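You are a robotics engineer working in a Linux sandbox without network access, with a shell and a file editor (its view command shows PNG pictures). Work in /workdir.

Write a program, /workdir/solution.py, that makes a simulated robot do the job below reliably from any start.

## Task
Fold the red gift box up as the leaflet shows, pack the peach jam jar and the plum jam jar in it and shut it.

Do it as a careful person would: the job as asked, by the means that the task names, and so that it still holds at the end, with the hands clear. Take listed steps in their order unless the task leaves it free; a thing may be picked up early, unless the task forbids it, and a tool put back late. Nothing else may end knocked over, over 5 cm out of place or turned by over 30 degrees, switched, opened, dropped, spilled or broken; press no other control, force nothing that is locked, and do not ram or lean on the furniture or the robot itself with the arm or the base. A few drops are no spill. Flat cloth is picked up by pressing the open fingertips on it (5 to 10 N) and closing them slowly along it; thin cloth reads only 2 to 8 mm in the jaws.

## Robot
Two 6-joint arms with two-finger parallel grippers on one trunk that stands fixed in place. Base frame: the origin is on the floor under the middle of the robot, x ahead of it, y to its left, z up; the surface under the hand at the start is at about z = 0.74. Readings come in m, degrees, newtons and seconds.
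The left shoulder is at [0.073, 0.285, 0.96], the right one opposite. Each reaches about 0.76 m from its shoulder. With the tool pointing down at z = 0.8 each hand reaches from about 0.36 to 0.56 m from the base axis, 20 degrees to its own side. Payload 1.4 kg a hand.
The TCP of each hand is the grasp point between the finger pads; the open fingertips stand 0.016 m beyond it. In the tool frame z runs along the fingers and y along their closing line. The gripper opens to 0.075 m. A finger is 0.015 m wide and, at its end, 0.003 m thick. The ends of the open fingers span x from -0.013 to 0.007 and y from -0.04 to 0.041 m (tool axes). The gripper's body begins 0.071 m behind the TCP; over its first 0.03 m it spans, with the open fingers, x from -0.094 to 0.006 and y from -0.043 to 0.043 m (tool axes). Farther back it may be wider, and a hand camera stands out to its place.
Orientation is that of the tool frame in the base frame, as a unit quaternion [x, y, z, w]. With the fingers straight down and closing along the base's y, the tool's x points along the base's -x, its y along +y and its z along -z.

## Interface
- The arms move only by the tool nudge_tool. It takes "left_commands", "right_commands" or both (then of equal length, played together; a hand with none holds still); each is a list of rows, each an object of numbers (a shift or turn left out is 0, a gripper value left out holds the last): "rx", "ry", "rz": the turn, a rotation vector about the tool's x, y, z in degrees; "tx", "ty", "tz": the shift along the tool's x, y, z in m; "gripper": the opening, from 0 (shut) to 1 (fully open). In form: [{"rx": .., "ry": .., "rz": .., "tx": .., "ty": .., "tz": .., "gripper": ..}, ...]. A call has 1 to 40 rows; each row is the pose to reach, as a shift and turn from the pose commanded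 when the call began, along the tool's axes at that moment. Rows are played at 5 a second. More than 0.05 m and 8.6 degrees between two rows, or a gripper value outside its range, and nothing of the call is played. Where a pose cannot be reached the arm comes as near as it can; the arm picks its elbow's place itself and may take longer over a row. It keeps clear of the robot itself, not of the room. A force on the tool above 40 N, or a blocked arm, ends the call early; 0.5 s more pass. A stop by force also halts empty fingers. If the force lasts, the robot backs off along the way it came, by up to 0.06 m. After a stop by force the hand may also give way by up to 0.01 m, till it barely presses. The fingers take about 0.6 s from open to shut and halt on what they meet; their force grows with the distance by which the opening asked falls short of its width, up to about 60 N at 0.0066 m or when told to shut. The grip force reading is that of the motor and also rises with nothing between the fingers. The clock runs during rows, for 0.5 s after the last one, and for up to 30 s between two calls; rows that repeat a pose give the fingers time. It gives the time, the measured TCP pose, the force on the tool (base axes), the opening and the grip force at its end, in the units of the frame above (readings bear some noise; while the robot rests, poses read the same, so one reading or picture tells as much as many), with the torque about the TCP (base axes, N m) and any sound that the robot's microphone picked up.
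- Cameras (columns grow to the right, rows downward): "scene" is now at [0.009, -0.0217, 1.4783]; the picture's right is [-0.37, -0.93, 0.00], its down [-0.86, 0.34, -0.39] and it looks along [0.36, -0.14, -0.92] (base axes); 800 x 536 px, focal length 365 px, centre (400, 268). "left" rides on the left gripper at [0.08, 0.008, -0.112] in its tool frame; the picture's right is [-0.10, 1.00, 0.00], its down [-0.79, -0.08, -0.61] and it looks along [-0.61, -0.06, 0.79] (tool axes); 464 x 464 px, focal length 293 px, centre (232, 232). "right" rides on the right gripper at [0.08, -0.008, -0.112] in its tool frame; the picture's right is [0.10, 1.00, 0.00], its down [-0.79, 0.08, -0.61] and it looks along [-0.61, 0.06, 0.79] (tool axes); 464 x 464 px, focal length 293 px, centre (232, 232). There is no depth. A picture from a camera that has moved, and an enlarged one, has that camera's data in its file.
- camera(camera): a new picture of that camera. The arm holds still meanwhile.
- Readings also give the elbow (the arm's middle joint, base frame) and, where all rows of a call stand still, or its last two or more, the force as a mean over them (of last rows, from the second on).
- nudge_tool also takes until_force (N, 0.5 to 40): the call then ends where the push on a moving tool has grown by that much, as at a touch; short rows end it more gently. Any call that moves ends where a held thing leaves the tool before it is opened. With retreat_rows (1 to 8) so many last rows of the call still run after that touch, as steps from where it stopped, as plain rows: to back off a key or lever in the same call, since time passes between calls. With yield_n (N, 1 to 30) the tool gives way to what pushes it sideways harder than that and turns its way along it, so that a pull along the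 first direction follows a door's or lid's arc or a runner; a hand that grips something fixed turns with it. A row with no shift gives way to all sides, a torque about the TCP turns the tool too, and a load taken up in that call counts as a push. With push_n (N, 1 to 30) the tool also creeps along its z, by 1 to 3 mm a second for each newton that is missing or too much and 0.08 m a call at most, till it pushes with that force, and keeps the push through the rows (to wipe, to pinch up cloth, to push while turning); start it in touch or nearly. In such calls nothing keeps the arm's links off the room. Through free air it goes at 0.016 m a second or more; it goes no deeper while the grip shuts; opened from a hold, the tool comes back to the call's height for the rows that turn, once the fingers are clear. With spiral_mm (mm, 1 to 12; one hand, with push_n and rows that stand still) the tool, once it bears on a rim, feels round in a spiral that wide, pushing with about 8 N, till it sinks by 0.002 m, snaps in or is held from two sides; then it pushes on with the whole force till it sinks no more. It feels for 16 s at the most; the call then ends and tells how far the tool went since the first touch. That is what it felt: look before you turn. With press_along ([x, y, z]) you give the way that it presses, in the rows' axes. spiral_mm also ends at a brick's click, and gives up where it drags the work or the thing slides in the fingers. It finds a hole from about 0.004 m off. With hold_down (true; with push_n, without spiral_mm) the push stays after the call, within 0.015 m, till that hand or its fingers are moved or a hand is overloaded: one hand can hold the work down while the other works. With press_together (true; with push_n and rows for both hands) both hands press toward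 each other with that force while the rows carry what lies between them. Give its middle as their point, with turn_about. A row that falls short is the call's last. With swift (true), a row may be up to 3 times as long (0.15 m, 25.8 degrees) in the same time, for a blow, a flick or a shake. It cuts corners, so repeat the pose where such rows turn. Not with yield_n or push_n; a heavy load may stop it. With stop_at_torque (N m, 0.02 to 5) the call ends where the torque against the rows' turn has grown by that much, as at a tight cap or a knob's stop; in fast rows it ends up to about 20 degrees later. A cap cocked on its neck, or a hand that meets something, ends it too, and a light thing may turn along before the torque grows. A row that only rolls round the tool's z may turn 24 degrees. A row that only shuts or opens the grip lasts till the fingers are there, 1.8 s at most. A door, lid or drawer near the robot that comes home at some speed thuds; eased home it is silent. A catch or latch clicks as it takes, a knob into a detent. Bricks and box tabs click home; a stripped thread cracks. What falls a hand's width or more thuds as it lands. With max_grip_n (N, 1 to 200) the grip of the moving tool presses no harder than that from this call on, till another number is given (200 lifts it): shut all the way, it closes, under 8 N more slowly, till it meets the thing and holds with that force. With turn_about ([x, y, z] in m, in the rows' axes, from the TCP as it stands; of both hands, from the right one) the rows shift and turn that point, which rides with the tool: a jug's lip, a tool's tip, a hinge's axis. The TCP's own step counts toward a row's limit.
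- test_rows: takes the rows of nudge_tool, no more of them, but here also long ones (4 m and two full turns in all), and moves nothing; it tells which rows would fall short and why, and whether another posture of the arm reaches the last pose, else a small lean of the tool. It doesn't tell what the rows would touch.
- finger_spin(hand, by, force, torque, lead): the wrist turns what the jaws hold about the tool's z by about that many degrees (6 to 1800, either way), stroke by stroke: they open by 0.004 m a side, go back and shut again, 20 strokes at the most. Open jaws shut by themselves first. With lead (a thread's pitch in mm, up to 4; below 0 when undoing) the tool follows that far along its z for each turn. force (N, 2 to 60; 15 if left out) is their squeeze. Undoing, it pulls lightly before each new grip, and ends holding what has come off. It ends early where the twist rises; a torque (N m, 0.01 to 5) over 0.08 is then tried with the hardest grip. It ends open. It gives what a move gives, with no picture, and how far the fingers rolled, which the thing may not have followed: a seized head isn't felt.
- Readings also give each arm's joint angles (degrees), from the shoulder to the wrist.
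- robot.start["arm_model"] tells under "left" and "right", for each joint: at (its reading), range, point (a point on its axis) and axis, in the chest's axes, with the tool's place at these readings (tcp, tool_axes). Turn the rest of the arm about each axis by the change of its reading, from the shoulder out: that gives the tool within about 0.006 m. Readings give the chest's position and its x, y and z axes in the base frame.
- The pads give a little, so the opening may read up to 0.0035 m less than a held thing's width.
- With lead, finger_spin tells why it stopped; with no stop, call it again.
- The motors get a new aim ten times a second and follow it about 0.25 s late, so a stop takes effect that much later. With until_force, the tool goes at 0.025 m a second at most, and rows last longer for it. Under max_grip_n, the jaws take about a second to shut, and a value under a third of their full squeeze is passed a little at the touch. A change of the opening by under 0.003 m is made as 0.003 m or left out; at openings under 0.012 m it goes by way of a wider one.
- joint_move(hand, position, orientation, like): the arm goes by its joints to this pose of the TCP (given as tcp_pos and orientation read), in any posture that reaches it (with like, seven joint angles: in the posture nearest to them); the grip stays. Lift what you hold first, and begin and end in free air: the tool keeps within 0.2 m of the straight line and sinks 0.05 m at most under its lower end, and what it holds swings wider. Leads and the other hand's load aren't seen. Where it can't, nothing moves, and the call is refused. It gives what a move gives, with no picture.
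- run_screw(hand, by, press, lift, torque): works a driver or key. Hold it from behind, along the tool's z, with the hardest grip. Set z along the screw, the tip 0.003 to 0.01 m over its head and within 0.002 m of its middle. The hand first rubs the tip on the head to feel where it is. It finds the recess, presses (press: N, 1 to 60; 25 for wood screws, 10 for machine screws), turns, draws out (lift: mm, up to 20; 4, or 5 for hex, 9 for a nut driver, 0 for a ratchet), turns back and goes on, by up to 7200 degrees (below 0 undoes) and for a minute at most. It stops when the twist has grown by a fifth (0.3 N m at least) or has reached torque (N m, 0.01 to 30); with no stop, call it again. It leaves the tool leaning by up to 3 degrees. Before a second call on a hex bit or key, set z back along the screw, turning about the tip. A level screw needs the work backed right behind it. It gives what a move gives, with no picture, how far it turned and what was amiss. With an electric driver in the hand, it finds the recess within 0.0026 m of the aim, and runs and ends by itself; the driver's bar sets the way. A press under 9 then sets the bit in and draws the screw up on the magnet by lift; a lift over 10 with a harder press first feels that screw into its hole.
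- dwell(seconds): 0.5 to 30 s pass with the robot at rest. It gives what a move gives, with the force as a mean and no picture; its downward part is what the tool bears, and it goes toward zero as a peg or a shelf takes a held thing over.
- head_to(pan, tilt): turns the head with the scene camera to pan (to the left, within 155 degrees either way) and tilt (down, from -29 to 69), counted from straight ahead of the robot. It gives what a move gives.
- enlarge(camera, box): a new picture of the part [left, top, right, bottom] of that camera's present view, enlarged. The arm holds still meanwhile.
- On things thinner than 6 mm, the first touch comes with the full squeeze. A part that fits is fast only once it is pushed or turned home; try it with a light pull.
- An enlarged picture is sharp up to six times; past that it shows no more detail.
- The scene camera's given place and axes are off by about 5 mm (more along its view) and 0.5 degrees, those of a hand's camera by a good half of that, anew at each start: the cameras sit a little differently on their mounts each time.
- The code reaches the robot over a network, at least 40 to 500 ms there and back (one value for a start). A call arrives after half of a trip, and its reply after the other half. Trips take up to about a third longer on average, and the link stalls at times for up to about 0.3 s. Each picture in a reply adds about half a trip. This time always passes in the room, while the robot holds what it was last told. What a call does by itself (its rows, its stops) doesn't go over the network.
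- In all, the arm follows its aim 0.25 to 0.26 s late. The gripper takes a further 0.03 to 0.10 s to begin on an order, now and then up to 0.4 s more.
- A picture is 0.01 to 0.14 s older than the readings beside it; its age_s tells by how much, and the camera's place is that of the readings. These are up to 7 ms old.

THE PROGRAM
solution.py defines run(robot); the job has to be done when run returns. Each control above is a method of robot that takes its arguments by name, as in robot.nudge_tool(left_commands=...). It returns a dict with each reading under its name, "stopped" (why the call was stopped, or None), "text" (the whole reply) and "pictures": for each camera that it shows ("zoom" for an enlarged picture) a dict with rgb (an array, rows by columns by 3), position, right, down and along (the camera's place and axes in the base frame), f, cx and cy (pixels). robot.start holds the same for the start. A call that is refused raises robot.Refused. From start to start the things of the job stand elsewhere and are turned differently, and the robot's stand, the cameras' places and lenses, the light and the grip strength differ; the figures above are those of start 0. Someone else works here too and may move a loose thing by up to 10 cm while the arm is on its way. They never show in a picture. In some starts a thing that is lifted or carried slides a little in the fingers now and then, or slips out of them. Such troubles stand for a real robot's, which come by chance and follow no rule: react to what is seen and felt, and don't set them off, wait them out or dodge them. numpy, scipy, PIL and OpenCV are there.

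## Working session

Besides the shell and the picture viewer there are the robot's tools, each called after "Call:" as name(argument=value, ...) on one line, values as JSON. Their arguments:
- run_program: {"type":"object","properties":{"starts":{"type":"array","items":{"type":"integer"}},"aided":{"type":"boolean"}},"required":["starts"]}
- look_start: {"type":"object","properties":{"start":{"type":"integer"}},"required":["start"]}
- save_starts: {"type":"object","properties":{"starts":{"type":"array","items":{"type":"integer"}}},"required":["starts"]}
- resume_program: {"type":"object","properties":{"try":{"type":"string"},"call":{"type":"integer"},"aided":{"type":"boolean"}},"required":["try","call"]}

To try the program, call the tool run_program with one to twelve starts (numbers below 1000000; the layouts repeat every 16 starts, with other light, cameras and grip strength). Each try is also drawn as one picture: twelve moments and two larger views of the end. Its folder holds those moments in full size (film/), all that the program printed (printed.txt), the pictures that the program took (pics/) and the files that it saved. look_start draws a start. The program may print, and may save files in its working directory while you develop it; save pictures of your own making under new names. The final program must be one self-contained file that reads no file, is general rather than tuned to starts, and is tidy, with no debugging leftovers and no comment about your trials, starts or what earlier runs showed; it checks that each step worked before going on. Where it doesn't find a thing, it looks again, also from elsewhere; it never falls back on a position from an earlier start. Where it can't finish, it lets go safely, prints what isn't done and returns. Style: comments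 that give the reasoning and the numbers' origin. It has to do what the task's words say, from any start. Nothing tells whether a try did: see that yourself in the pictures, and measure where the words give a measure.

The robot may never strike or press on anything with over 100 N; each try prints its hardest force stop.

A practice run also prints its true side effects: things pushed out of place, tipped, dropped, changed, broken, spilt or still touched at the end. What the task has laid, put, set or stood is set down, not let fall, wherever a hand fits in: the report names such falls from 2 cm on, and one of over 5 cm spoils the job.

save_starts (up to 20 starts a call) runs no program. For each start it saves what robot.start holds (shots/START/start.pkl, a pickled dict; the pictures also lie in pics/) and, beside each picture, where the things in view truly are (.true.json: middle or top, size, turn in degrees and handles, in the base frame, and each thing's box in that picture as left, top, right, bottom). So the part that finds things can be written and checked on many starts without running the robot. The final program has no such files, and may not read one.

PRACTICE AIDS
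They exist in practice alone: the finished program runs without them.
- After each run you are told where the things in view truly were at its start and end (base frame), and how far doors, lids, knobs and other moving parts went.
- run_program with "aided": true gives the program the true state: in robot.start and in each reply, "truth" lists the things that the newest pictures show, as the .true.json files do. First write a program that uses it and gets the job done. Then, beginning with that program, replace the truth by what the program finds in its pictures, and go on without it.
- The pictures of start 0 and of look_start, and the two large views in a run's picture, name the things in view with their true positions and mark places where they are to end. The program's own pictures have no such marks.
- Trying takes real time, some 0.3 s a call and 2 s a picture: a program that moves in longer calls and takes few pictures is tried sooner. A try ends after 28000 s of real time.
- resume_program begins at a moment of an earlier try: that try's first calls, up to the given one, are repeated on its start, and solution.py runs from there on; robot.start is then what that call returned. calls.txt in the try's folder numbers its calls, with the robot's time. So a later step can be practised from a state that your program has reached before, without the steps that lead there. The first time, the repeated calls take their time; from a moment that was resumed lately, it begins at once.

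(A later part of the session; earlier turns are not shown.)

```bash
cd /workdir && cat dev/sight.py; cat dev/sum.sh dev/s.sh dev/mk.sh dev/dryall.sh
```

```text
# ---------------------------------------------------------------- seeing the box
# The box is found by its silhouette first. Then the model's edges are drawn onto the places where
# the picture's red ends, against the wood or against the brown cut edge of the card.

WOOD = np.array([1.22, 1, 0.72])   # the table's red, green and blue under neutral light
RED = 0.25       # (R - G) / (R + G): the wood has 0.10, the card 0.38
NEAREST = 190    # the robot's plate hides the table up to this x
CELL = 4.0       # of the top view
PLAN = np.dstack([*np.mgrid[0:960:CELL, -680:680:CELL], np.full((240, 340), TABLE + CARD)])
CARRIES = np.eye(len(PANELS), dtype=bool)
for _i in range(1, len(PANELS)):
    CARRIES[:, _i] |= CARRIES[:, PARENT[_i]]


def ratio(a, b):
    return (a - b) / (a + b + 12)


def beyond(uv):
    """How far points, given for each panel, lie outside its outline."""
    return (uv @ SIDES[..., :2].transpose(0, 2, 1) - SIDES[:, None, :, 2]).max(2)


FOLD, CUT, PRINT = range(3)


def edge_samples():
    """Points along the outlines, the tabs' slots and the frame that is printed on the lid.

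    Each has its panel, its place, its direction, the direction away from the red, and its kind.
    """

    def rectangle(u0, u1, v0, v1):
        return np.array([(u0, v0), (u1, v0), (u1, v1), (u0, v1)], float)

    lines = [(i, outline, 1, CUT) for i, outline in enumerate(OUTLINE)]
    lines += [(0, rectangle(84.2, 88.6, 18, 41) * (s, k), -1, CUT) for s in (1, -1) for k in (1, -1)]
    lines += [(PANEL['lid'], rectangle(-71.3 - w, 71.3 + w, 135.2 - w, 223.8 + w), -w, PRINT) for w in (1, -1)]
    rows = []
    for i, outline, sign, kind in lines:
        joined = [j for j in range(len(PANELS)) if PARENT[i] == j or PARENT[j] == i]
        for a, b, side in zip(outline, np.roll(outline, -1, 0), sides_of(outline)):
            count = int(np.linalg.norm(b - a) / 5)
            for p in a + (b - a) * (np.arange(count)[:, None] + 0.5) / count:
                fold = beyond(p[None, None] + side[:2] * sign * 0.8)[joined].min() <= 0
                if PANELS[i][0] != 'front' or abs(p[0]) > 13:   # not at the thumb notch
                    rows.append((i, *p, CARD / 2, *unit(b - a), 0, *side[:2] * sign, 0, FOLD if fold else kind))
    rows = np.array(rows)
    return rows[:, 0].astype(int), rows[:, 1:4], rows[:, 4:7], rows[:, 7:10], rows[:, 10]


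EDGE_PANEL, EDGE_POINT, EDGE_ALONG, EDGE_OUT, EDGE_KIND = edge_samples()


class View:
    """A picture, its camera's axes and place, and the part that the arms' balls leave free."""

    def __init__(self, picture, R, eye, balls=()):
        self.R, self.eye = R, eye
        self.f, self.middle = picture['f'], np.array([picture['cx'], picture['cy']]) - 0.5
        self.rgb = cv2.GaussianBlur(np.array(picture['rgb'], np.float32), (0, 0), 0.7)
        self.free = np.pad(np.ones(np.subtract(self.rgb.shape[:2], 6), np.float32), 3)
        for middles, radii in balls:
            for px, z, c, radius in zip(*self.project(middles), middles, radii + 9):
                if z > radius and np.abs(px).max() < 9999:
                    size = self.f * radius * np.linalg.norm(c - eye) / z ** 2
                    cv2.circle(self.free, (int(px[0]), int(px[1])), int(size), 0, -1)
        # The camera's colour cast is taken out by giving the table its usual colour.
        colours, seen = self.plan(self.rgb)
        r, g, b = colours[seen & (PLAN[..., 0] < 580) & (np.abs(PLAN[..., 1]) < 500)].T
        wood = (ratio(r, g) < 0.2) & (ratio(r, b) > 0.08) & (g > 70)
        if wood.sum() > 100:
            self.rgb *= np.float32(WOOD / np.median(np.c_[r, g, b][wood] / g[wood, None], 0))
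        self.red = ratio(self.rgb[..., 0], self.rgb[..., 1])

    def project(self, points):
        q = (points - self.eye) @ self.R
        return q[..., :2] / np.maximum(q[..., 2:], 1e-3) * self.f + self.middle, q[..., 2]

    def ray(self, px):
        return np.concatenate([(px - self.middle) / self.f, np.ones((*px.shape[:-1], 1))], -1) @ self.R.T

    def sample(self, image, px):
        px = np.clip(px, -9, 9999).astype(np.float32)
        return cv2.remap(image, px[..., 0], px[..., 1], cv2.INTER_LINEAR) if px.size else px[..., 0]

    def reach(self, box, points):
        """The share of the way to each point after which the line of sight meets the box."""
        R, t = box.frames()
        eye, ray = (self.eye - t[:, None]) @ R, (points - self.eye) @ R
        share = (CARD * (eye[..., 2] > CARD / 2) - eye[..., 2]) / (ray[..., 2] + 1e-9)
        inside = beyond(eye[..., :2] + share[..., None] * ray[..., :2]) < 0
        return np.where(inside & (share > 0), share, np.inf).min(0)

    def edges(self, box):
        """The places where the red should end: panel, point, pixel, direction away from the red, depth.

        A cut edge that faces the camera is a brown stripe, which has such a place on either side.
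        """
        R, t = (a[EDGE_PANEL] for a in box.frames())
        p, along, out = ((R @ a[..., None])[..., 0] for a in (EDGE_POINT, EDGE_ALONG, EDGE_OUT))
        sight = self.eye - p - t
        sight /= np.linalg.norm(sight, axis=1)[:, None]
        facing = (sight * R[..., 2]).sum(1)
        near = R[..., 2] * np.sign(facing)[:, None] * CARD / 2
        p = p + t + near
        px, z = self.project(p)
        stripe = (EDGE_KIND == CUT) & ((sight * out).sum(1) * CARD * self.f > 1.2 * z)
        painted = (EDGE_KIND == PRINT) & (facing < -0.3)
        n = (self.project(p + along)[0] - px)[:, ::-1] * (1, -1)
        away = self.project(p + out - near * stripe[:, None])[0] - px
        n *= (np.sign((away * n).sum(1)) / (np.linalg.norm(n, axis=1) + 1e-9))[:, None]
        ok = (z > 40) & (p[:, 0] > NEAREST) & (self.sample(self.free, px[None])[0] > 0.9)
        ok &= stripe | painted | (EDGE_KIND != PRINT) & (np.abs(facing) > 0.1)
        ok[ok] = self.reach(box, (p - out)[ok]) > 1 - 2 / z[ok]
        outline = ok & ~stripe & ~painted
        ok[outline] = ~self.covered(box, (px + n * 3)[outline])
        twice = ok & stripe
        panel, p = np.r_[EDGE_PANEL[ok], EDGE_PANEL[twice]], np.r_[p[ok], (p - 2 * near)[twice]]
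        n, (px, z) = np.r_[n[ok], -n[twice]], self.project(p)
        ok = np.r_[stripe[ok], stripe[twice]]
        ok[ok] = ~self.covered(box, (px - n * 2)[ok])
        return panel[~ok], p[~ok], px[~ok], n[~ok], z[~ok]

    def covered(self, box, px):
        return np.isfinite(self.reach(box, self.eye + self.ray(px)))

    def offsets(self, px, n, reach):
        """How far along each direction the red ends, at the nearest such place; nan where it doesn't."""
        k = np.arange(-reach - 2, reach + 3)
        line, aside = px[:, None] + n[:, None] * k[:, None], n[:, None, ::-1] * (2, -2)
        red = sum(self.sample(self.red, line + aside * i) for i in (-1, 0, 1)) / 3
        drop = red[:, :-2] - red[:, 2:]
        before, peak, after = drop[:, :-2], drop[:, 1:-1], drop[:, 2:]
        found = (peak >= before) & (peak > after) & (peak > 0.05) & (red[:, :-4] > RED)
        place = k[2:-2] + np.clip((before - after) / np.minimum(before - 2 * peak + after, -1e-6), -1, 1) / 2
        place = np.where(found, place + 0.25, np.inf)   # the brighter wood eats into the red
        best = np.take_along_axis(place, np.abs(place).argmin(1)[:, None], 1)[:, 0]
        return np.where(np.isfinite(best), best, np.nan)

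    def plan(self, image):
        """An image of this view laid onto the table, and where that is seen at a steep angle."""
        px, z = self.project(PLAN)
        steep = np.linalg.norm(PLAN - self.eye, axis=2) < 2.6 * (self.eye[2] - TABLE)
        return self.sample(image, px), (self.sample(self.free, px) > 0.9) & (z > 40) & steep & (PLAN[..., 0] > NEAREST)

    def silhouette(self, box, corner, shape):
        """The box as it shows in a top view of this size, whose first cell lies at corner."""
        image = np.zeros(shape, np.float32)
        corners = box.corners()
        shadow = self.eye + (corners - self.eye) * ((TABLE - self.eye[2]) / (corners[:, 2:] - self.eye[2]))
        cells = np.round((shadow - corner)[:, 1::-1] / CELL * 16).astype(np.int32)
        for part in np.split(cells, np.cumsum([len(o) for o in OUTLINE])[:-1]):
            cv2.fillConvexPoly(image, part, 1, shift=4)
        return image

    @cached_property
    def evidence(self):
        """The top view's cells: 1 where they show red, -1 where not, 0 where they are hidden."""
        red, seen = self.plan(self.red)
        return (np.clip((red - RED) / 0.08, -1, 1) * seen).astype(np.float32)

    def score(self, box):
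        """How well a box explains the picture, by its edges and by its silhouette."""
        _, _, px, n, _ = self.edges(box)
        edges = np.nan_to_num(1 - np.abs(self.offsets(px, n, 4)) / 2.5, nan=-1).sum()
        return edges + 0.2 * (self.silhouette(box, PLAN[0, 0], PLAN.shape[:2]) * self.evidence).sum()

    def sweep(self, box, name, angles):
        """The box with the best of these angles at one crease; of equally good ones the nearest."""
        return max((box.folded({name: a}) for a in angles),
                   key=lambda trial: self.score(trial) - 0.1 * abs(trial[name] - box[name]))

    def search(self, box, far, yaws):
        """The box shifted by up to far and turned so that its silhouette covers the most red."""
        best = -np.inf, box
        for yaw in yaws:
            trial = box.placed(*box.t[:2], box.yaw + yaw)
            score = cv2.filter2D(self.evidence, -1, self.silhouette(trial, box.t - 90 * CELL, (181, 181)),
                                 borderType=cv2.BORDER_CONSTANT)
            away = np.linalg.norm((PLAN - box.t)[..., :2], axis=2) / far
            score = np.where(away < 1, score - 30 * (away ** 2 + (yaw / max(yaws)) ** 2), -np.inf)
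            if score.max() > best[0]:
                best = score.max(), trial.placed(*PLAN.reshape(-1, 3)[score.argmax(), :2], trial.yaw)
        return best[1]


def fit(view, prior, sigma, reaches=(12, 8, 5, 3, 2, 2)):
    """The box that suits the view's edges best, its covariance, and which of its edges were found.

    sigma is how far it may lie from the prior: shift, turn and crease angles.
    """
    box, x, stiff = prior, np.zeros(len(sigma)), np.diag(1 / np.square(sigma))
    for reach in reaches:
        R, t = box.frames()
        axes, hinges = (R @ AXIS[..., None])[..., 0], (R @ HINGE[..., None])[..., 0] + t
        panel, p, px, n, z = view.edges(box)
        d = view.offsets(px, n, reach)
        pull = (np.c_[n * view.f, ((view.middle - px) * n).sum(1)] / z[:, None]) @ view.R.T
        bend = (np.cross(p[:, None] - hinges, pull[:, None]) * axes).sum(2) * CARRIES[:, panel].T
        J = np.c_[pull, np.radians(np.cross(p - box.t, pull)), np.radians(bend[:, 1:])]
        noise = max(0.8, reach / 3)
        weight = np.nan_to_num(1 / (noise ** 2 + d ** 2) / (1 + (d / noise / 3) ** 2)) / 4
        covariance = np.linalg.inv(stiff + J.T @ (J * weight[:, None]))
        x = x + covariance @ (J.T @ (weight * np.nan_to_num(d)) - stiff @ x)
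        box = Box(spin(x[3:6]) @ prior.R, prior.t + x[:3], prior.angles + np.r_[0, x[6:]])
    return box, covariance, np.abs(d) < 1.5


def spread(shift, rise, tilt, yaw, crease):
    return np.r_[shift, shift, rise, tilt, tilt, yaw, np.full(len(PANELS) - 1, crease)]


def track(view, box, doubtful):
    """The box as a view shows it, starting from what was expected, and the share of its edges found.

    The doubtful creases may have any angle; the others are near the expected ones.
    """
    lying = spread(8, 0.2, 0.2, 3, 3)
    guesses = [box]
    if 'floor' in doubtful:   # with the back wall up by less than 35 degrees the lid outweighs the floor
        guesses += [box.folded({'floor': a * (a < 35), 'back': a}) for a in range(0, 49, 6)]
    box = max((fit(view, view.search(guess, 130, range(-30, 31, 3)), lying)[0] for guess in guesses), key=view.score)
    for name in doubtful:
        if name != 'floor':
            box = view.sweep(box, name, np.arange(-50 if 'ear' in name else -5, 106, 2.5))
    box, _, found = fit(view, box, lying, (8, 5, 3, 2, 2))
    return box.placed(*box.t[:2], box.yaw), found.sum() / (len(found) + 10)


def spot_jar(view, name, around, far):
    """Where a jar stands, within far of a place, and how plainly it shows, from 0 to 1.

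    Each lid has a round label, 41 mm wide, orange or purple, inside a gold rim. The jar's side has
    much the same colour, but only on the near side of the lid.
    """
    cell = 1 + far // 150
    k = np.arange(-far - 50, far + 51, cell)
    grid = np.dstack([*np.meshgrid(k, k, indexing='ij'), np.full((len(k), len(k)), JAR_HEIGHT)]) + around
    px, z = view.project(grid)
    r, g, b = view.sample(view.rgb, px).transpose(2, 0, 1)
    red, yellow = ratio(r, g), ratio(g, b)
    if name == 'peach':
        label = np.minimum((red - 0.13) / 0.08, (yellow - 0.16) / 0.12)
    else:
        label = np.minimum(red / 0.1, -yellow / 0.12)
    label = np.float32(np.clip(label, 0, 1) * (view.sample(view.free, px) > 0.9) * (z > 40))
    offset = np.mgrid[-(48 // cell):48 // cell + 1, -(48 // cell):48 // cell + 1] * cell
    radius, best = np.hypot(*offset), around
    for _ in range(2):
        behind = np.tensordot(level(best - view.eye)[:2], offset, 1) > radius / 2
        disc, rim = radius < 20.5, (radius > 21.5) & (radius < np.where(behind, 44, 26))
        score = cv2.filter2D(label, -1, disc / disc.sum() - rim / rim.sum(), borderType=cv2.BORDER_CONSTANT)
        best = grid.reshape(-1, 3)[score.argmax()] - Z * JAR_HEIGHT
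    return best, score.max()


def leaflet_x(view):
    """The least x of the leaflet. Wood, card and jars are warm in colour; the leaflet is not."""
    warm, seen = view.plan(ratio(view.rgb[..., 0], view.rgb[..., 2]))
    x, y = PLAN[..., 0], np.abs(PLAN[..., 1])
    wood = np.median(warm[seen & (np.abs(x - 420) < 120) & (y < 480) & (view.evidence < 0)])
    pale = cv2.morphologyEx(np.uint8(seen & (warm < 0.62 * wood)), cv2.MORPH_OPEN, np.ones((3, 22)))
    return x[(pale > 0) & (x > 450) & (y < 380)].min(initial=800)


# ---------------------------------------------------------------- looking

def masks(b):
    return [arm.balls(arm.true(arm.q, arm.aim), arm.width) for arm in b.arms.values()]


def scene_view(b):
    picture = b.robot.camera(camera='scene')['pictures']['scene']
    frame = (b.overview.R, b.overview.eye) if b.overview else given_frame(picture)
    b.overview = View(picture, *frame, masks(b))
    return b.overview


def close_up(b, box):
    """An enlarged picture of the box and a hand's width around it."""
    px = b.overview.project(box.corners())[0]
    size = b.overview.red.shape[::-1]
    corners = np.clip([px.min(0) - 18, px.max(0) + 18], 0, size).astype(int)
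    picture = b.robot.enlarge(camera='scene', box=corners.ravel().tolist())['pictures']['zoom']
    return View(picture, b.overview.R, b.overview.eye, masks(b))


def hand_view(b, n):
    """A picture of a hand's camera, and the joint readings that go with it."""
    picture = b.robot.camera(camera=n)['pictures'][n]
    q = b.arms[n].reading(picture)
    return View(picture, *b.arms[n].camera(q), masks(b)), q


def loose_panels(box):
    """The panels that can still move; the side walls lock the floor, the other walls and the ears."""
    if min(box[side + ' outer'] for side in SIDE) > 80:
        return ['lid', 'tuck', 'left wing', 'right wing', 'left outer', 'right outer']
    return list(PANEL)


def look(b, *doubtful):
    """Measures the box. If it fits the picture badly, every crease is doubted and it is sought anew."""
    if b.rehearsing:
        return
    for attempt in range(3):
        expected = b.box
        b.box, share = track(close_up(b, b.box), b.box, doubtful)
        if share < 0.3:
            b.box = scene_view(b).search(expected, 600, range(-180, 180, 6))
        if share < 0.55:
            doubtful = loose_panels(expected)
        elif b.box.apart(expected) < 30:
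            return


def confirm(b):
    """Makes sure, just before the first touch, that nobody has moved the box meanwhile."""
    if not b.rehearsing:
        planned = b.box
        seen, share = track(close_up(b, planned), planned, ())
        if seen.apart(planned) > 7 and share > 0.4:
            b.box = seen
            raise Moved('the box has been moved')


def find_jars(b, names):
    """Looks for the jars from above; one that doesn't show there, with both hand cameras too."""
    views = [scene_view(b)]
    for name in names:
        for attempt in range(3):
            if attempt == len(views):
                views.append(hand_view(b, list(SIDE)[attempt - 1])[0])
            place, plain = spot_jar(views[attempt], name, np.array([400, 0, TABLE]), 560)
            if plain > 0.22:
                b.jars = {**b.jars, name: place}
                break
        else:
            raise Failed('the %s jar is not to be seen' % name)


def survey(b):
    """Finds the flat blank, and corrects the scene camera's place so that it lies level on the table."""
    for tilt in (60, 52, 67):
        b.robot.head_to(pan=0, tilt=tilt)
        b.overview = None
        rough = scene_view(b).search(Box(np.eye(3), (400, 0, TABLE)), 400, range(-180, 180, 6))
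        seen, _, found = fit(close_up(b, rough), rough, spread(15, 8, 0.7, 4, 0.01), (20, 12, 8, 5, 3, 2, 2))
        if found.sum() > 120 and found.mean() > 0.6:
            break
    else:
        raise Failed('the blank is not to be seen')
    b.box = seen.placed(*seen.t[:2], seen.yaw)
    view, righting = b.overview, b.box.R @ seen.R.T
    view.R, view.eye = righting @ view.R, b.box.t + righting @ (view.eye - seen.t)
    b.room = leaflet_x(scene_view(b))


# Heading, pitch and lean of the right hand for the pictures by which an arm is calibrated.
POSTURES = ((0, 0, 0), (0, 35, 0), (45, 20, -25), (95, 0, 25), (100, 25, 0), (0, 20, 30),
            (-45, 30, 20), (-90, 30, 0), (-100, 0, -25), (0, 40, -25))


def calibrate(b, postures, margin):
    """Measures each arm's errors: its camera looks at the blank, whose place is known, from all sides."""

    def worth(arm, pose):
        """How much of the blank the camera would have near by, in the part that the hand leaves free."""
        x, y, z = ((b.box.corners() - pose.p - pose.R @ arm.mount[1]) @ pose.R @ arm.mount[0]).T
        return (1 / z[(np.abs(x) < 0.75 * z) & (y > -0.75 * z) & (y < 0.25 * z)]).sum()

    def shoot(n, pose):
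        arm = b.arms[n]
        b.travel(n, pose)
        if b.rehearsing:
            return
        view, q = hand_view(b, n)
        seen, covariance, found = fit(view, view.search(b.box, 70, range(-9, 10, 3)), spread(20, 15, 4, 4, 0.01),
                                      (25, 18, 12, 8, 5, 3, 2, 2))
        if found.sum() > 55 and found.mean() > 0.5:
            # The arm model itself is good to 0.3 mm and 0.07 degrees at the fingertips.
            lever = np.eye(6)
            lever[:3, 3:] = np.radians(np.cross(np.eye(3), b.box.t - pose.p)).T
            covariance = covariance[:6, :6] + lever @ np.diag([0.3 ** 2] * 3 + [0.07 ** 2] * 3) @ lever.T
            arm.shots.append((q, Box(view.R.T @ seen.R, view.R.T @ (seen.t - view.eye)), b.box,
                              np.linalg.inv(np.linalg.cholesky(covariance))))
            arm.calibrate()
        shot(b, n, view, seen, found)

    for n, s in SIDE.items():
        arm = b.arms[n]
        before, kept = b.box, len(arm.shots)
        if kept > min(len(a.shots) for a in b.arms.values()) + 5:
            continue
        for heading, pitch, lean in postures:
            camera = turn(Z, heading * s) @ -X
            R = turn(camera, lean * s) @ leaning(camera, camera, pitch)
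            poses = [Pose((x, y * s, TABLE + z), R) for x in range(240, 481, 60) for y in range(-260, 141, 80)
                     for z in (75, 130)]
            b.margin = margin
            try:
                b.first(shoot, [(n, pose) for pose in sorted(poses, key=lambda pose: -worth(arm, pose))[:40]])
            except (Unfit, Failed):
                continue
            finally:
                b.margin = 0
        b.park(n)
        look(b)
        if b.box.apart(before) > 3:
            del arm.shots[kept:]
            arm.calibrate()
            raise Moved('the blank has been moved')
#!/bin/bash
# one-line step list + troubles for each start of a run
cd /workdir; for d in runs/$1_start*; do echo "#### ${d##*start}"; awk '/TROUBLE|ERROR/{print ""; print "  " $0} /SEE-BAD/{printf "{BAD%s} ", $3} /heard/{printf "(%s) ", gsub(/click/,"")} /^==/{printf "%s@%s ", $2, $4} END{print ""}' $d/log.txt | sed -E "s/turn_front_ear/FE/g; s/raise_back_ear/BE/g; s/shift_jar_[a-z]*_/J/g; s/pack_jar_[a-z]*_/P/g; s/calibrate/cal/g; s/begin_folding/F/g; s/raise_walls/W/g; s/shut_lid_right/L/g; s/_left/l/g; s/_right/r/g; s/; the commanded pose[^']*//; s/\(the readings[^)]*\)//; s/[(']//g; s/, ([0-9]+)\)/:\1/g" | cut -c1-${W:-240} | head -${2:-8}; done
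#!/bin/bash
# usage: s.sh run_start pattern nlines [occurrence]  -> compact log from the pattern on
awk -v p="$2" -v n="$3" -v k="${4:-1}" '$0~p{c++; if(c==k)f=1} f&&m<n{print; m++}' /workdir/runs/$1/log.txt | grep -v '^shot' | sed -E 's/\[ +/[/g; s/ +\]/]/g; s/  +/ /g; s/([0-9])\. /\1 /g; s/([0-9])\.\]/\1]/g; s/ (LFE|RFE|LBE|RBE)=(8[6-9]|9[0-2])//g; s/ (back|front)=(89|90|91)//g; s/; the commanded pose.*//; s/\| jars.*//' | cut -c1-${W:-200}
#!/bin/bash
cd /workdir; cat dev/core.py dev/sight.py dev/truth.py dev/steps.py dev/$1.py > solution.py
#!/bin/bash
cd /workdir; export OMP_NUM_THREADS=1
echo ${@:-0 1 2 3 4 5 6 7 8 9 10 11 12 13 14 15} | tr ' ' '\n' | xargs -P2 -I{} sh -c 'python3 dev/dry.py {} > /tmp/dry{}.txt 2>&1'
for s in ${@:-0 1 2 3 4 5 6 7 8 9 10 11 12 13 14 15}; do echo "$s: $(grep '^Error\|TOO LONG' /tmp/dry$s.txt | cut -c1-150) $(grep '^--' /tmp/dry$s.txt | awk '{print $2}' | sed 's/shift_jar_.*/J/; s/calibrate/C/; s/begin_folding/F/; s/slide/S/; s/turn_front_ear.*/e/; s/raise_back_ear.*/b/; s/raise_walls/W/; s/pack_jar.*/P/; s/shut_lid.*/L/; s/side1//' | tr -d '\n') $(tail -1 /tmp/dry$s.txt)"; done
```

```bash
cd /workdir && for s in 112 114 121 125; do echo "##### $s"; grep -n -E '^(clamped|loose|press|held)|heard' runs/060_start$s/log.txt | sed -E 's/\[ +/[/g; s/ +\]/]/g; s/  +/ /g; s/([0-9])\. /\1 /g; s/([0-9])\.\]/\1]/g; s/ (LFE|RFE|LBE|RBE)=[0-9]+//g; s/ (back|front)=(8[0-9]|9[0-9])//g' | cut -c1-190 | head -24; done
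```

```text
##### 112
142:clamped r t551 tip [90 36.2 33.2] err [0.1 2.2 5.2] F [2 -2.4 4.4] w8.8/60 | RI=108 RO=90 RT=72 | box [-2 2] 2 0
143:loose r t553 tip [90 36.2 33.2] err [0.1 2.2 5.2] F [0.2 -2.8 3.3] w9.2/10 | RI=108 RO=90 RT=72 | box [-2 2] 2 0
144:press 5 r t554 tip [89.2 36.9 32.3] err [-0.7 2.9 10.3] F [0.5 -3.8 8.3] w9.5/11 | RI=102 RO=90 RT=79 | box [-2 2] 2 0
145: TEXT ['heard: click, click']
146:press 6 r t555 tip [89 39.5 23.5] err [-0.9 5.5 7.5] F [1 -1 6.4] w9.7/5 | RI=100 RO=90 RT=80 | box [-2 2] 2 0
147:press 12 r t557 tip [88.7 40.1 23.3] err [-1.2 6.1 9.3] F [0.8 -4.3 16.6] w9.7/5 | RI=100 RO=90 RT=80 | box [-2 2] 2 0
148:press 18 r t558 tip [88.2 40.7 22.6] err [-1.7 6.7 9.6] F [0.4 -3.9 21.5] w9.7/5 | RI=90 RO=90 RT=91 | box [-2 2] 2 0
149:press 24 r t560 tip [87.8 41.1 22.4] err [-2.1 7.1 10.4] F [0.8 -5.2 26.7] w9.7/5 | RI=90 RO=90 RT=91 | box [-2 2] 2 0
150:held r t564 tip [88.5 36.7 21.1] err [-1.4 2.7 1.1] F [0.2 -0.4 0.4] w8.8/60 | RI=90 RO=90 RT=90 | box [-2 2] 2 0
162:clamped l t596 tip [-84.2 35.8 35.4] err [5.7 1.8 7.4] F [-2.1 -2.6 4.3] w17.2/45 | LI=85 LO=90 LT=81 RI=90 RO=90 RT=90 | box [-0 0] -1 0
163:loose l t597 tip [-84.6 35.8 35.2] err [5.3 1.8 7.2] F [-0.9 -1.3 2] w17.6/9 | LI=84 LO=90 LT=83 RI=90 RO=90 RT=90 | box [-0 0] -1 0
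164:press 5 l t599 tip [-83.5 36.9 34.7] err [6.4 2.9 12.7] F [-0.6 -5.7 10.5] w17.8/10 | LI=84 LO=90 LT=83 RI=90 RO=90 RT=90 | box [-0 0] -1 0
165:press 6 l t600 tip [-82.4 39.7 29.8] err [7.5 5.7 13.8] F [-1.4 -3.6 9.9] w18.9/7 | LI=84 LO=89 LT=83 RI=90 RO=90 RT=90 | box [-0 0] -1 0
166:press 12 l t602 tip [-81.2 42.6 24.8] err [8.7 8.6 10.8] F [-0 -3.5 11.5] w20.0/8 | LI=84 LO=89 LT=83 RI=90 RO=90 RT=90 | box [-0 0] -1 0
167:press 18 l t603 tip [-79.5 43.9 22.1] err [10.4 9.9 9.1] F [0.3 -2.9 15.9] w20.9/7 | LI=84 LO=89 LT=83 RI=90 RO=90 RT=90 | box [-0 0] -1 0
168:press 24 l t604 tip [-78.9 43.7 22.1] err [11 9.7 10.1] F [0.2 -5.5 22.3] w20.9/7 | LI=84 LO=89 LT=83 RI=90 RO=90 RT=90 | box [-0 0] -1 0
169:press 26 l t606 tip [-78.7 43.8 22.1] err [11.2 9.8 11.1] F [0.4 -4.5 24.5] w20.9/7 | LI=84 LO=89 LT=83 RI=90 RO=90 RT=90 | box [-0 0] -1 0
170:held l t610 tip [-86.2 38.9 22.2] err [3.7 4.9 2.2] F [0.6 0.9 0.2] w8.6/44 | LI=108 LO=90 LT=72 RI=90 RO=90 RT=90 | box [0 -1] -1 0
208: TEXT ['heard: click, click']
221:pressed l t753 tip [-46 -53.2 58.6] err [-4 -4.2 -6.4] F [0.5 0.6 7.9] w66.7/2 | LI=99 LO=90 LT=80 LW=99 lid=91 RI=90 RO=90 RT=89 RW=103 tuck=88 | box [-3 4] -6 0
222:pressed l t756 tip [-46 -53.2 58.6] err [-4 -4.2 -6.4] F [-0.4 0.9 7.9] w66.7/2 | LI=99 LO=90 LT=80 LW=99 lid=91 RI=90 RO=90 RT=89 RW=103 tuck=88 | box [-3 4] -6 0
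##### 114
152:clamped r t697 tip [84.7 37 35.2] err [-5.2 3 7.2] F [3.6 -2.5 4.2] w15.4/35 | RI=96 RO=90 RT=75 | box [-1 3] 3 0
153:loose r t699 tip [84.8 36.9 35.2] err [-5.1 2.9 7.2] F [1.9 -2.5 3] w15.7/8 | RI=97 RO=90 RT=74 | box [-1 3] 3 0
154:press 5 r t701 tip [85.1 39.6 35.3] err [-4.8 5.6 13.3] F [1.8 -3.8 11.5] w15.7/9 | RI=97 RO=90 RT=74 | box [-1 4] 4 0
155:press 6 r t702 tip [84.2 41.7 31.3] err [-5.7 7.7 15.3] F [0.3 -4.5 11.3] w16.6/7 | RI=97 RO=90 RT=74 | box [-1 4] 4 0
156:press 12 r t705 tip [83.7 44.1 26.3] err [-6.2 10.1 12.3] F [0.1 -4.3 13.5] w17.3/5 | RI=97 RO=89 RT=75 | box [-1 4] 4 0
157:press 18 r t707 tip [83 44.5 26.7] err [-6.9 10.5 13.7] F [0.5 -4.6 20.9] w17.3/5 | RI=97 RO=89 RT=75 | box [-1 4] 4 0
158:press 24 r t708 tip [82.9 44.7 25.9] err [-7 10.7 13.9] F [0.4 -5.3 27.1] w17.3/5 | RI=97 RO=89 RT=75 | box [-1 4] 4 0
159:press 26 r t710 tip [83.7 43.7 23.1] err [-6.2 9.7 12.1] F [0.9 -7 27.5] w17.3/5 | RI=97 RO=89 RT=75 | box [-1 4] 4 0
160:held r t715 tip [86.9 40.3 25.1] err [-3 6.3 5.1] F [1.1 -1.1 2.9] w9.0/56 | RI=110 RO=90 RT=70 | box [-2 3] 3 0
173:clamped l t756 tip [-89.3 35.2 32.8] err [0.6 1.2 4.8] F [-1 -1.7 3.6] w8.6/56 | LI=111 LO=90 LT=69 RI=111 RO=90 RT=69 | box [0 -1] -1 0
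174:loose l t758 tip [-89.2 35.3 32.6] err [0.7 1.3 4.6] F [0.2 -2.1 2.7] w9.0/9 | LI=111 LO=90 LT=69 RI=111 RO=90 RT=69 | box [0 -1] -1 0
175:press 5 l t760 tip [-88.4 35.9 32.5] err [1.5 1.9 10.5] F [-1.8 -3.3 10.5] w9.0/9 | LI=111 LO=90 LT=69 RI=111 RO=90 RT=69 | box [0 -1] -1 0
176:press 6 l t762 tip [-88.2 38.4 25.3] err [1.7 4.4 9.3] F [-0.1 -1.4 7.3] w9.3/5 | LI=110 LO=90 LT=70 RI=111 RO=90 RT=69 | box [0 -1] -1 0
177:press 12 l t763 tip [-87.7 39 23.7] err [2.2 5 9.7] F [0.1 -3 14.1] w9.3/5 | LI=108 LO=90 LT=72 RI=111 RO=90 RT=69 | box [0 -1] -1 0
178:press 18 l t765 tip [-87 39.6 23.7] err [2.9 5.6 10.7] F [0.3 -5 23.1] w9.3/5 | LI=104 LO=90 LT=76 RI=111 RO=90 RT=69 | box [0 -1] -1 0
179: TEXT ['heard: click, click']
180:press 24 l t767 tip [-87.7 38.8 20] err [2.2 4.8 8] F [-1.2 -6.4 27.2] w9.6/6 | LI=99 LO=90 LT=81 RI=111 RO=90 RT=69 | box [0 -1] -1 0
181:held l t772 tip [-89 36.6 21.5] err [0.9 2.6 1.5] F [0.5 -0.5 1.7] w8.6/56 | LI=98 LO=90 LT=83 RI=111 RO=90 RT=69 | box [-1 -1] -1 0
##### 121
146:clamped r t598 tip [88 35.9 34.9] err [-1.9 1.9 6.9] F [-0.9 1 2.5] w8.5/57 | RI=110 RO=90 RT=70 | box [-1 4] 2 0
147:loose r t600 tip [88 35.9 34.9] err [-1.9 1.9 6.9] F [0.7 -1.7 1.8] w9.2/9 | RI=110 RO=90 RT=70 | box [-1 4] 2 0
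148: TEXT ['heard: click, click']
149:press 5 r t602 tip [87 37.4 31.8] err [-2.9 3.4 9.8] F [0.6 -2.8 7.4] w9.4/6 | RI=100 RO=90 RT=80 | box [-1 4] 2 0
150:press 6 r t603 tip [86.6 38.8 27.2] err [-3.3 4.8 11.2] F [0.3 -1.6 8.4] w9.7/6 | RI=100 RO=90 RT=80 | box [-1 4] 2 0
151:press 12 r t604 tip [85.5 40.1 23.1] err [-4.4 6.1 9.1] F [0.8 -3.1 11.7] w9.7/6 | RI=100 RO=90 RT=81 | box [-1 4] 2 0
152:press 18 r t606 tip [84.5 40.5 22.9] err [-5.4 6.5 9.9] F [-0.6 -4.4 19.3] w9.7/6 | RI=95 RO=90 RT=85 | box [-1 4] 2 0
153:press 24 r t608 tip [83.8 40.9 22.4] err [-6.1 6.9 10.4] F [0.3 -7.2 25.8] w9.7/6 | RI=90 RO=90 RT=90 | box [-1 4] 2 0
154:held r t612 tip [88.1 35.1 21.1] err [-1.8 1.1 1.1] F [-0.7 -0.6 0.7] w8.7/57 | RI=91 RO=90 RT=90 | box [-1 4] 2 0
166:clamped l t646 tip [-83.7 35.1 35.7] err [6.2 1.1 7.7] F [-2.8 -2.5 5.2] w16.8/52 | LI=88 LO=90 LT=79 RI=91 RO=90 RT=89 | box [3 2] -1 0
167:loose l t648 tip [-84.2 35.3 35.7] err [5.7 1.3 7.7] F [-1 -1.6 4.2] w17.3/9 | LI=87 LO=89 LT=81 RI=91 RO=90 RT=89 | box [3 2] -1 0
168:press 5 l t650 tip [-83.4 37.4 34.2] err [6.5 3.4 12.2] F [-1.4 -5.1 10.8] w17.7/8 | LI=87 LO=89 LT=81 RI=91 RO=90 RT=89 | box [3 2] -2 0
169:press 6 l t651 tip [-82.5 39.5 29.6] err [7.4 5.5 13.6] F [-1.5 -3.1 11.9] w18.6/7 | LI=88 LO=90 LT=80 RI=91 RO=90 RT=89 | box [3 2] -2 0
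170:press 12 l t652 tip [-81.6 42.6 25] err [8.3 8.6 11] F [0.8 -1.5 8.5] w19.6/6 | LI=88 LO=89 LT=80 RI=91 RO=90 RT=89 | box [3 2] -2 0
171:press 18 l t654 tip [-81.1 43.2 25] err [8.8 9.2 12] F [-0.5 -5.2 19.2] w19.6/7 | LI=88 LO=89 LT=80 RI=91 RO=90 RT=89 | box [3 2] -2 0
172:press 24 l t655 tip [-80.4 43.7 25.1] err [9.5 9.7 13.1] F [0.4 -6.5 26.2] w19.6/7 | LI=88 LO=89 LT=80 RI=91 RO=90 RT=89 | box [3 2] -2 0
173:press 26 l t657 tip [-81 42.9 22.6] err [8.9 8.9 11.6] F [0.9 -5 28.2] w19.6/6 | LI=88 LO=89 LT=81 RI=91 RO=90 RT=89 | box [3 2] -2 0
174:held l t661 tip [-86.4 37.8 23.6] err [3.5 3.8 3.6] F [1.6 1.2 0.2] w8.5/53 | LI=109 LO=90 LT=71 RI=91 RO=90 RT=89 | box [4 -0] -1 0
224:pressed l t817 tip [-46 -51.8 60.3] err [-4 -4 -5.9] F [0.3 1.4 7.9] w66.0/2 | LI=106 LO=90 LT=70 LW=100 lid=91 RI=91 RO=90 RT=88 RW=103 tuck=88 | box [-0 4] -6 0
225:pressed l t820 tip [-46 -51.7 60.3] err [-4 -3.9 -5.9] F [-0.2 1.7 8.9] w65.8/1 | LI=106 LO=90 LT=70 LW=100 lid=91 RI=91 RO=90 RT=88 RW=103 tuck=88 | box [-0 4] -6 0
##### 125
157:clamped r t646 tip [86.3 36.1 35.4] err [-3.6 2.1 7.4] F [2.5 -2 4.2] w14.1/41 | RI=99 RO=90 RT=73 | box [1 2] 2 0
158:loose r t647 tip [86.5 36.2 35.4] err [-3.4 2.2 7.4] F [1.8 -0.3 1.8] w14.3/6 | RI=100 RO=90 RT=72 | box [1 2] 2 0
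159:press 5 r t649 tip [87.2 38.5 34.4] err [-2.7 4.5 12.4] F [1.1 -4 10.9] w14.4/8 | RI=100 RO=90 RT=72 | box [1 2] 2 0
160:press 6 r t650 tip [86.3 40.7 29.9] err [-3.6 6.7 13.9] F [2 -3.1 9.5] w15.0/7 | RI=100 RO=90 RT=72 | box [1 2] 2 0
161:press 12 r t653 tip [86.1 43.1 24] err [-3.8 9.1 10] F [1.3 -3.5 13.1] w15.8/4 | RI=101 RO=90 RT=73 | box [1 2] 2 0
162:press 18 r t654 tip [85.1 43.7 24.3] err [-4.8 9.7 11.3] F [0.4 -3.4 20.2] w15.8/4 | RI=100 RO=90 RT=73 | box [1 2] 2 0
163:press 24 r t656 tip [84.7 43.8 24.3] err [-5.2 9.8 12.3] F [0.2 -5.7 26.3] w15.8/4 | RI=100 RO=90 RT=73 | box [1 2] 2 0
164:press 26 r t657 tip [85.2 43.1 21.7] err [-4.7 9.1 10.7] F [1 -6.8 27.1] w15.8/4 | RI=100 RO=89 RT=73 | box [1 2] 2 0
165:held r t662 tip [88.1 38.1 22.8] err [-1.8 4.1 2.8] F [0.4 0.5 1.1] w8.7/27 | RI=111 RO=90 RT=69 | box [-1 2] 1 0
177:clamped l t695 tip [-88.1 35.6 33.5] err [1.8 1.6 5.5] F [-0.1 -1.5 3] w8.6/55 | LI=111 LO=90 LT=69 RI=110 RO=90 RT=70 | box [2 -2] -3 0
178:loose l t697 tip [-88.1 35.5 33.4] err [1.8 1.5 5.4] F [0.2 -2.9 3] w9.1/9 | LI=111 LO=90 LT=69 RI=110 RO=90 RT=70 | box [2 -2] -3 0
179:press 5 l t698 tip [-87.7 36.7 33.5] err [2.2 2.7 11.5] F [-1.4 -4.3 9.4] w9.1/10 | LI=110 LO=90 LT=70 RI=110 RO=90 RT=70 | box [2 -2] -3 0
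180:press 6 l t700 tip [-87.7 39 25.2] err [2.2 5 9.2] F [-1.3 -1.4 7.5] w9.3/5 | LI=108 LO=90 LT=72 RI=110 RO=90 RT=70 | box [2 -2] -3 0
181:press 12 l t701 tip [-87.1 39.5 25.3] err [2.8 5.5 11.3] F [0.1 -3.2 16.2] w9.3/4 | LI=108 LO=90 LT=72 RI=110 RO=90 RT=70 | box [2 -2] -3 0
182:press 18 l t703 tip [-87 40.5 25.6] err [2.9 6.5 12.6] F [-2 -6.2 23.7] w9.5/5 | LI=102 LO=90 LT=79 RI=110 RO=90 RT=70 | box [2 -2] -3 0
183: TEXT ['heard: click, click']
184:press 24 l t704 tip [-88.5 39.9 21.9] err [1.4 5.9 9.9] F [-1.4 -6.6 28.4] w9.7/5 | LI=97 LO=90 LT=84 RI=110 RO=90 RT=70 | box [2 -2] -3 0
185:held l t709 tip [-87.7 36.7 22.2] err [2.2 2.7 2.2] F [-0.3 0.3 0.6] w8.7/56 | LI=96 LO=90 LT=84 RI=110 RO=90 RT=70 | box [2 -2] -3 0
235:pressed l t863 tip [-44.8 -47.9 68.1] err [-2.8 -1.3 0.8] F [0.6 -0.6 12] w66.5/1 | LI=96 LO=90 LT=83 LW=99 lid=86 RI=107 RO=90 RT=70 RW=103 tuck=51 | box [-0 0] -3 0
236:pressed l t866 tip [-44.9 -48 67.9] err [-2.9 -1.4 0.6] F [0.1 0.5 10.6] w66.5/2 | LI=96 LO=90 LT=83 LW=99 lid=86 RI=107 RO=90 RT=70 RW=103 tuck=49 | box [-0 0] -3 0
286:pressed l t1000 tip [-68.9 -93.7 29.3] err [-26.9 -42 -33] F [-0.2 -0.4 0.3] w65.9/0 | LI=96 LO=90 LT=83 lid=52 RI=81 RO=87 RT=65 RW=104 tuck=68 | box [20 33] -20 0
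287:pressed l t1003 tip [-68.9 -93.8 29.3] err [-26.9 -42.1 -33] F [-0.2 0.3 0.2] w65.9/0 | LI=96 LO=90 LT=83 lid=52 RI=81 RO=87 RT=65 RW=104 tuck=68 | box [20 33] -20 0
```

```bash
cd /workdir && dev/s.sh 060_start113 '== begin_folding' 34; echo; dev/s.sh 060_start118 '== begin_folding' 12; echo;  dev/s.sh 060_start124 '== begin_folding' 12
```

```text
== begin_folding call 57 t100 cpu7 [522 -165] 17 tuck=3 
FIT raise_panel.work [[-90, 82], [30, 85], 'right', [0.34, -0.41, -0.85], 40, 13] 
see confirm 3 0.91 [-1 0.6] 0.1 {'tuck': 3, 'LW': 3}
brace l t114 tip [30.7 85.5 9.1] err [0.7 0.5 3.1] F [-2.1 1.6 14.4] w40.0/0 | | box [1 -0] 0 0
FIT raise_panel.work.<lambda> [[-0.29, 0.96, 0.0], -16] 
lifted r t128 tip [-116.9 79.5 34.5] err [-5.6 -2.5 -5.9] F [-5.6 -0.1 1.4] w40.5/2 | LBE=30 | box [1 -0] 0 0
let go r t130 tip [-131.9 82.1 29.6] err [-1.1 0.1 -0.6] F [2.2 -0.5 -1.4] w40.0/0 | LBE=12 | box [1 -0] 0 0
FIT raise_panel.work.<lambda> [[-0.29, 0.96, 0.0], 0] 
 TEXT ['stopped in row 28 (right hand): the force on the tool passed its limit at 42 N (the readings are from after the stop)
PIC 68 LBE=9
TROUBLE begin_folding Failed('stopped in row 28 (right hand): the force on the tool passed its limit at 42 N (the readings are from after the stop)
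FIT let_go.<lambda> ['.'] 
FIT let_go.<lambda> ['.'] 
see look 4 0.93 [-0.7 0.5] 0.1 
see look 5 0.92 [-0.6 0.5] 0.1 
== begin_folding call 77 t158 cpu21 [556 -155] 16 tuck=5 LBE=13 LW=3 RW=3 
FIT raise_panel.work [[-90, 82], [30, 85], 'right', [0.34, -0.41, -0.85], 40, 13] 
see confirm 6 0.90 [-1.1 1.1] 0.2 {'LW': 3}
brace l t182 tip [30.1 84.2 8.9] err [0.1 -0.8 3.1] F [-0.6 -0.1 13.4] w40.0/0 | LBE=12 | box [0 -1] 0 0
FIT raise_panel.work.<lambda> [[-0.28, 0.96, 0.0], 8] 
 TEXT ['stopped in row 29 (right hand): the force on the tool passed its limit at 43 N (the readings are from after the stop)
PIC 84 LBE=9
TROUBLE begin_folding Failed('stopped in row 29 (right hand): the force on the tool passed its limit at 43 N (the readings are from after the stop)
FIT let_go.<lambda> ['.'] 
FIT let_go.<lambda> ['.'] 
see look 7 0.91 [-1.2 0.5] 0.6 
== begin_folding call 92 t212 cpu29 [581 -148] 15 tuck=5 LBE=14 
PIC 93 
TROUBLE begin_folding Unfit('out of reach') t212 [('begin_folding', 1454), ('shove', 1353)]
see look 8 0.91 [-1.2 0.5] 0.6 
== begin_folding call 97 t221 cpu35 [581 -149] 15 tuck=5 LBE=14 LW=3 
PIC 98 
TROUBLE begin_folding Unfit('out of reach') t221 [('begin_folding', 1454), ('shove', 1353)]
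see look 9 0.92 [-1.2 0.5] 0.6 

== begin_folding call 64 t127 cpu7 [365 94] -157 
FIT raise_panel.work [[25.0, -56.5], [25.0, 20.0], 'left', [0.0, 0.5, -0.87], 0, 19] 
see confirm 3 0.92 [-0.5 -0.1] -0.0 
brace r t140 tip [26.3 19.9 7.9] err [1.3 -0.1 3.4] F [0.6 0.6 20.6] w0.0/43 | | box [-0 0] 0 0
FIT raise_panel.work.<lambda> [[-0.92, -0.39, -0.0], 0] 
lifted l t152 tip [3.2 -37.8 61.4] err [-21.8 52.6 14.7] F [0.6 -0.3 -1.4] w39.9/0 | front=5 | box [-0 0] 0 0
let go l t155 tip [25.6 -112.8 31.6] err [0.6 0 -0.8] F [-0.5 1.1 -1] w39.9/0 | front=5 | box [-0 0] 0 0
FIT raise_panel.work.<lambda> [[-0.92, -0.39, -0.0], 0] 
 TEXT ['stopped in row 28 (left hand): the force on the tool passed its limit at 42 N (the readings are from after the stop)
PIC 75 front=10
TROUBLE begin_folding Failed('stopped in row 28 (left hand): the force on the tool passed its limit at 42 N (the readings are from after the stop)
FIT let_go.<lambda> ['.'] 

== begin_folding call 64 t125 cpu7 [421 -72] -27 
FIT raise_panel.work [[-25.0, -56.5], [-25.0, 20.0], 'right', [0.0, -0.5, -0.87], 0, 19] 
see confirm 3 0.93 [-0.5 0.1] 0.0 
brace l t137 tip [-26.1 18.9 6.9] err [-1.1 -1.1 2.4] F [-1.9 -0.5 19.3] w0.0/39 | | box [0 0] 0 0
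FIT raise_panel.work.<lambda> [[-0.89, 0.45, 0.0], 0] 
lifted r t150 tip [-7.6 -35.7 61.9] err [17.4 54.6 13.5] F [0.3 0.6 0.3] w40.0/0 | front=6 | box [-0 1] 0 0
let go r t153 tip [-25.6 -111.8 31] err [-0.6 1 -1.5] F [0.8 0.2 -0.5] w40.0/0 | front=6 | box [0 0] 0 0
FIT raise_panel.work.<lambda> [[-0.89, 0.45, 0.0], 0] 
 TEXT ['stopped in row 33 (right hand): the force on the tool passed its limit at 44 N (the readings are from after the stop)
PIC 75 front=11
TROUBLE begin_folding Failed('stopped in row 33 (right hand): the force on the tool passed its limit at 44 N (the readings are from after the stop)
FIT let_go.<lambda> ['.'] 
```

```bash
cd /workdir && ls runs/060_start113/pics | tr '\n' ' ' | cut -c1-900; echo; cat dev/mont.py; python3 dev/mont.py 3 520 runs/060_start113/pics/068_zoom.png runs/060_start118/pics/075_zoom.png runs/060_start124/pics/075_zoom.png; sed -n 60,70p runs/060_start113/calls.txt | cut -c1-300
```

```text
000_left.json 000_left.png 000_right.json 000_right.png 000_scene.json 000_scene.png 004_scene.json 004_scene.png 005_zoom.json 005_zoom.png 006_scene.json 006_scene.png 007_scene.json 007_scene.png 009_left.json 009_left.png 012_left.json 012_left.png 014_left.json 014_left.png 017_left.json 017_left.png 019_left.json 019_left.png 022_left.json 022_left.png 024_left.json 024_left.png 027_left.json 027_left.png 029_left.json 029_left.png 032_zoom.json 032_zoom.png 034_right.json 034_right.png 037_right.json 037_right.png 039_right.json 039_right.png 042_right.json 042_right.png 044_right.json 044_right.png 047_right.json 047_right.png 049_right.json 049_right.png 052_right.json 052_right.png 054_right.json 054_right.png 057_zoom.json 057_zoom.png 058_scene.json 058_scene.png 060_left.json 060_left.png 069_scene.json 069_scene.png 072_zoom.json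 072_zoom.png 085_zoom.json 085_zoom.png 094_

import sys, glob
from PIL import Image, ImageDraw
def mont(files,out,cols=2,w=800):
    ims=[Image.open(f).convert('RGB') for f in files]
    h=max(int(i.height*w/i.width) for i in ims)
    rows=(len(ims)+cols-1)//cols
    M=Image.new('RGB',(cols*w,rows*h))
    for k,(i,f) in enumerate(zip(ims,files)):
        i=i.resize((w,int(i.height*w/i.width)),Image.LANCZOS); ImageDraw.Draw(i).text((3,3),f.split('/')[-1],fill=(255,255,0))
        M.paste(i,((k%cols)*w,(k//cols)*h))
    M.save(out)
if __name__=='__main__':
    mont(sys.argv[3:],'pics/m.png',int(sys.argv[1]),int(sys.argv[2]))
60 113.9 s nudge_tool
61 118.4 s nudge_tool
62 120.8 s nudge_tool
63 127.7 s nudge_tool
64 130.2 s nudge_tool
65 132.3 s nudge_tool
66 135.1 s nudge_tool
67 141.4 s nudge_tool
68 141.6 s enlarge
69 144.4 s nudge_tool
70 149.0 s nudge_toolTraceback (most recent call last):
  File "/workdir/dev/mont.py", line 13, in <module>
    mont(sys.argv[3:],'pics/m.png',int(sys.argv[1]),int(sys.argv[2]))
    ~~~~^^^^^^^^^^^^^^^^^^^^^^^^^^^^^^^^^^^^^^^^^^^^^^^^^^^^^^^^^^^^^
  File "/workdir/dev/mont.py", line 4, in mont
    ims=[Image.open(f).convert('RGB') for f in files]
         ~~~~~~~~~~^^^
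    fp = builtins.open(filename, "rb")
FileNotFoundError: [Errno 2] No such file or directory: 'runs/060_start113/pics/068_zoom.png'
```

View /workdir/pics/m.png

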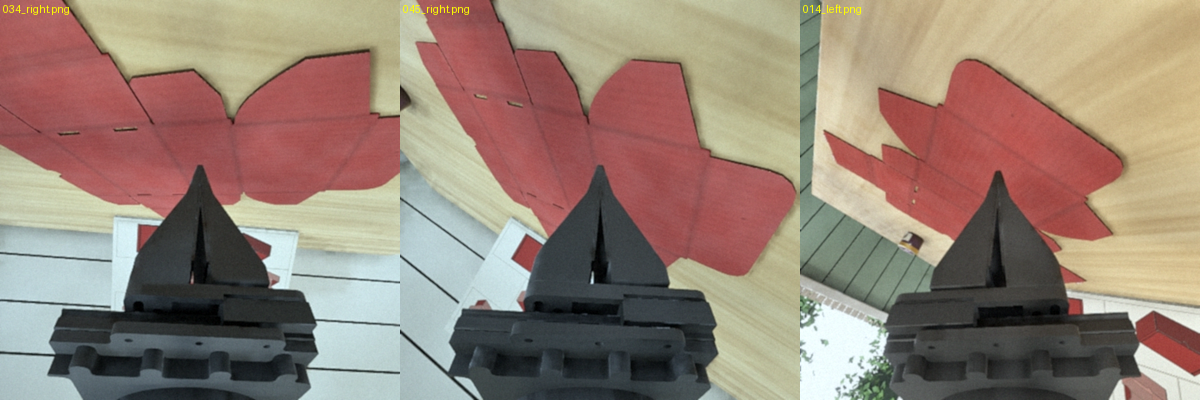

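```bash
cd /workdir && for s in 113 118 124; do ls runs/060_start$s/pics | grep -E 'zoom.png|scene.png' | tr '\n' ' ' | cut -c1-330; echo; grep -E 'enlarge|camera' runs/060_start$s/calls.txt | tail -n +18 | head -14 | awk '{printf "%s:%s ", $1, $4}'; echo; done; cat runs/060_start113/pics/072_zoom.json
```

```text
000_scene.png 004_scene.png 005_zoom.png 006_scene.png 007_scene.png 032_zoom.png 057_zoom.png 058_scene.png 069_scene.png 072_zoom.png 085_zoom.png 094_zoom.png 095_zoom.png 096_scene.png 098_zoom.png 105_zoom.png 113_zoom.png 114_scene.png 115_zoom.png 118_zoom.png 119_scene.png 120_zoom.png 123_zoom.png 124_scene.png 125_zoom

35:camera 37:camera 39:camera 41:camera 43:camera 45:camera 47:enlarge 48:camera 50:camera 57:camera 59:enlarge 68:enlarge 75:enlarge 76:enlarge 
000_scene.png 004_scene.png 005_zoom.png 006_scene.png 007_scene.png 032_zoom.png 058_zoom.png 060_scene.png 071_scene.png 082_scene.png 084_zoom.png 096_zoom.png 104_zoom.png 105_zoom.png 107_scene.png 109_zoom.png 121_zoom.png 122_scene.png 124_zoom.png 131_zoom.png 132_scene.png 143_zoom.png 155_zoom.png 156_scene.png 158_zoo

35:camera 37:camera 39:camera 41:camera 43:camera 45:enlarge 46:camera 48:camera 55:camera 57:camera 64:camera 66:enlarge 75:enlarge 82:enlarge 
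000_scene.png 004_scene.png 005_zoom.png 006_scene.png 007_scene.png 033_zoom.png 056_zoom.png 058_scene.png 070_scene.png 081_scene.png 083_zoom.png 095_zoom.png 103_zoom.png 104_zoom.png 106_scene.png 108_zoom.png 120_zoom.png 121_scene.png 123_zoom.png 130_zoom.png 131_scene.png 142_zoom.png 153_zoom.png 154_scene.png 156_zoo

35:camera 37:camera 39:camera 41:camera 43:camera 45:enlarge 46:camera 48:camera 55:camera 57:camera 64:camera 66:enlarge 75:enlarge 82:enlarge 
{"position": [0.0224, -0.0, 1.4864], "right": [-0.0002, -1.0, 0.0], "down": [-0.8668, 0.0002, -0.4986], "along": [0.4986, -0.0001, -0.8668], "f": 972.8, "cx": 298.4, "cy": 315.0, "age_s": 0.032}
```

```bash
cd /workdir && python3 dev/mont.py 3 520 runs/060_start113/pics/085_zoom.png runs/060_start118/pics/096_zoom.png runs/060_start124/pics/095_zoom.png
```

```text
(no output)
```

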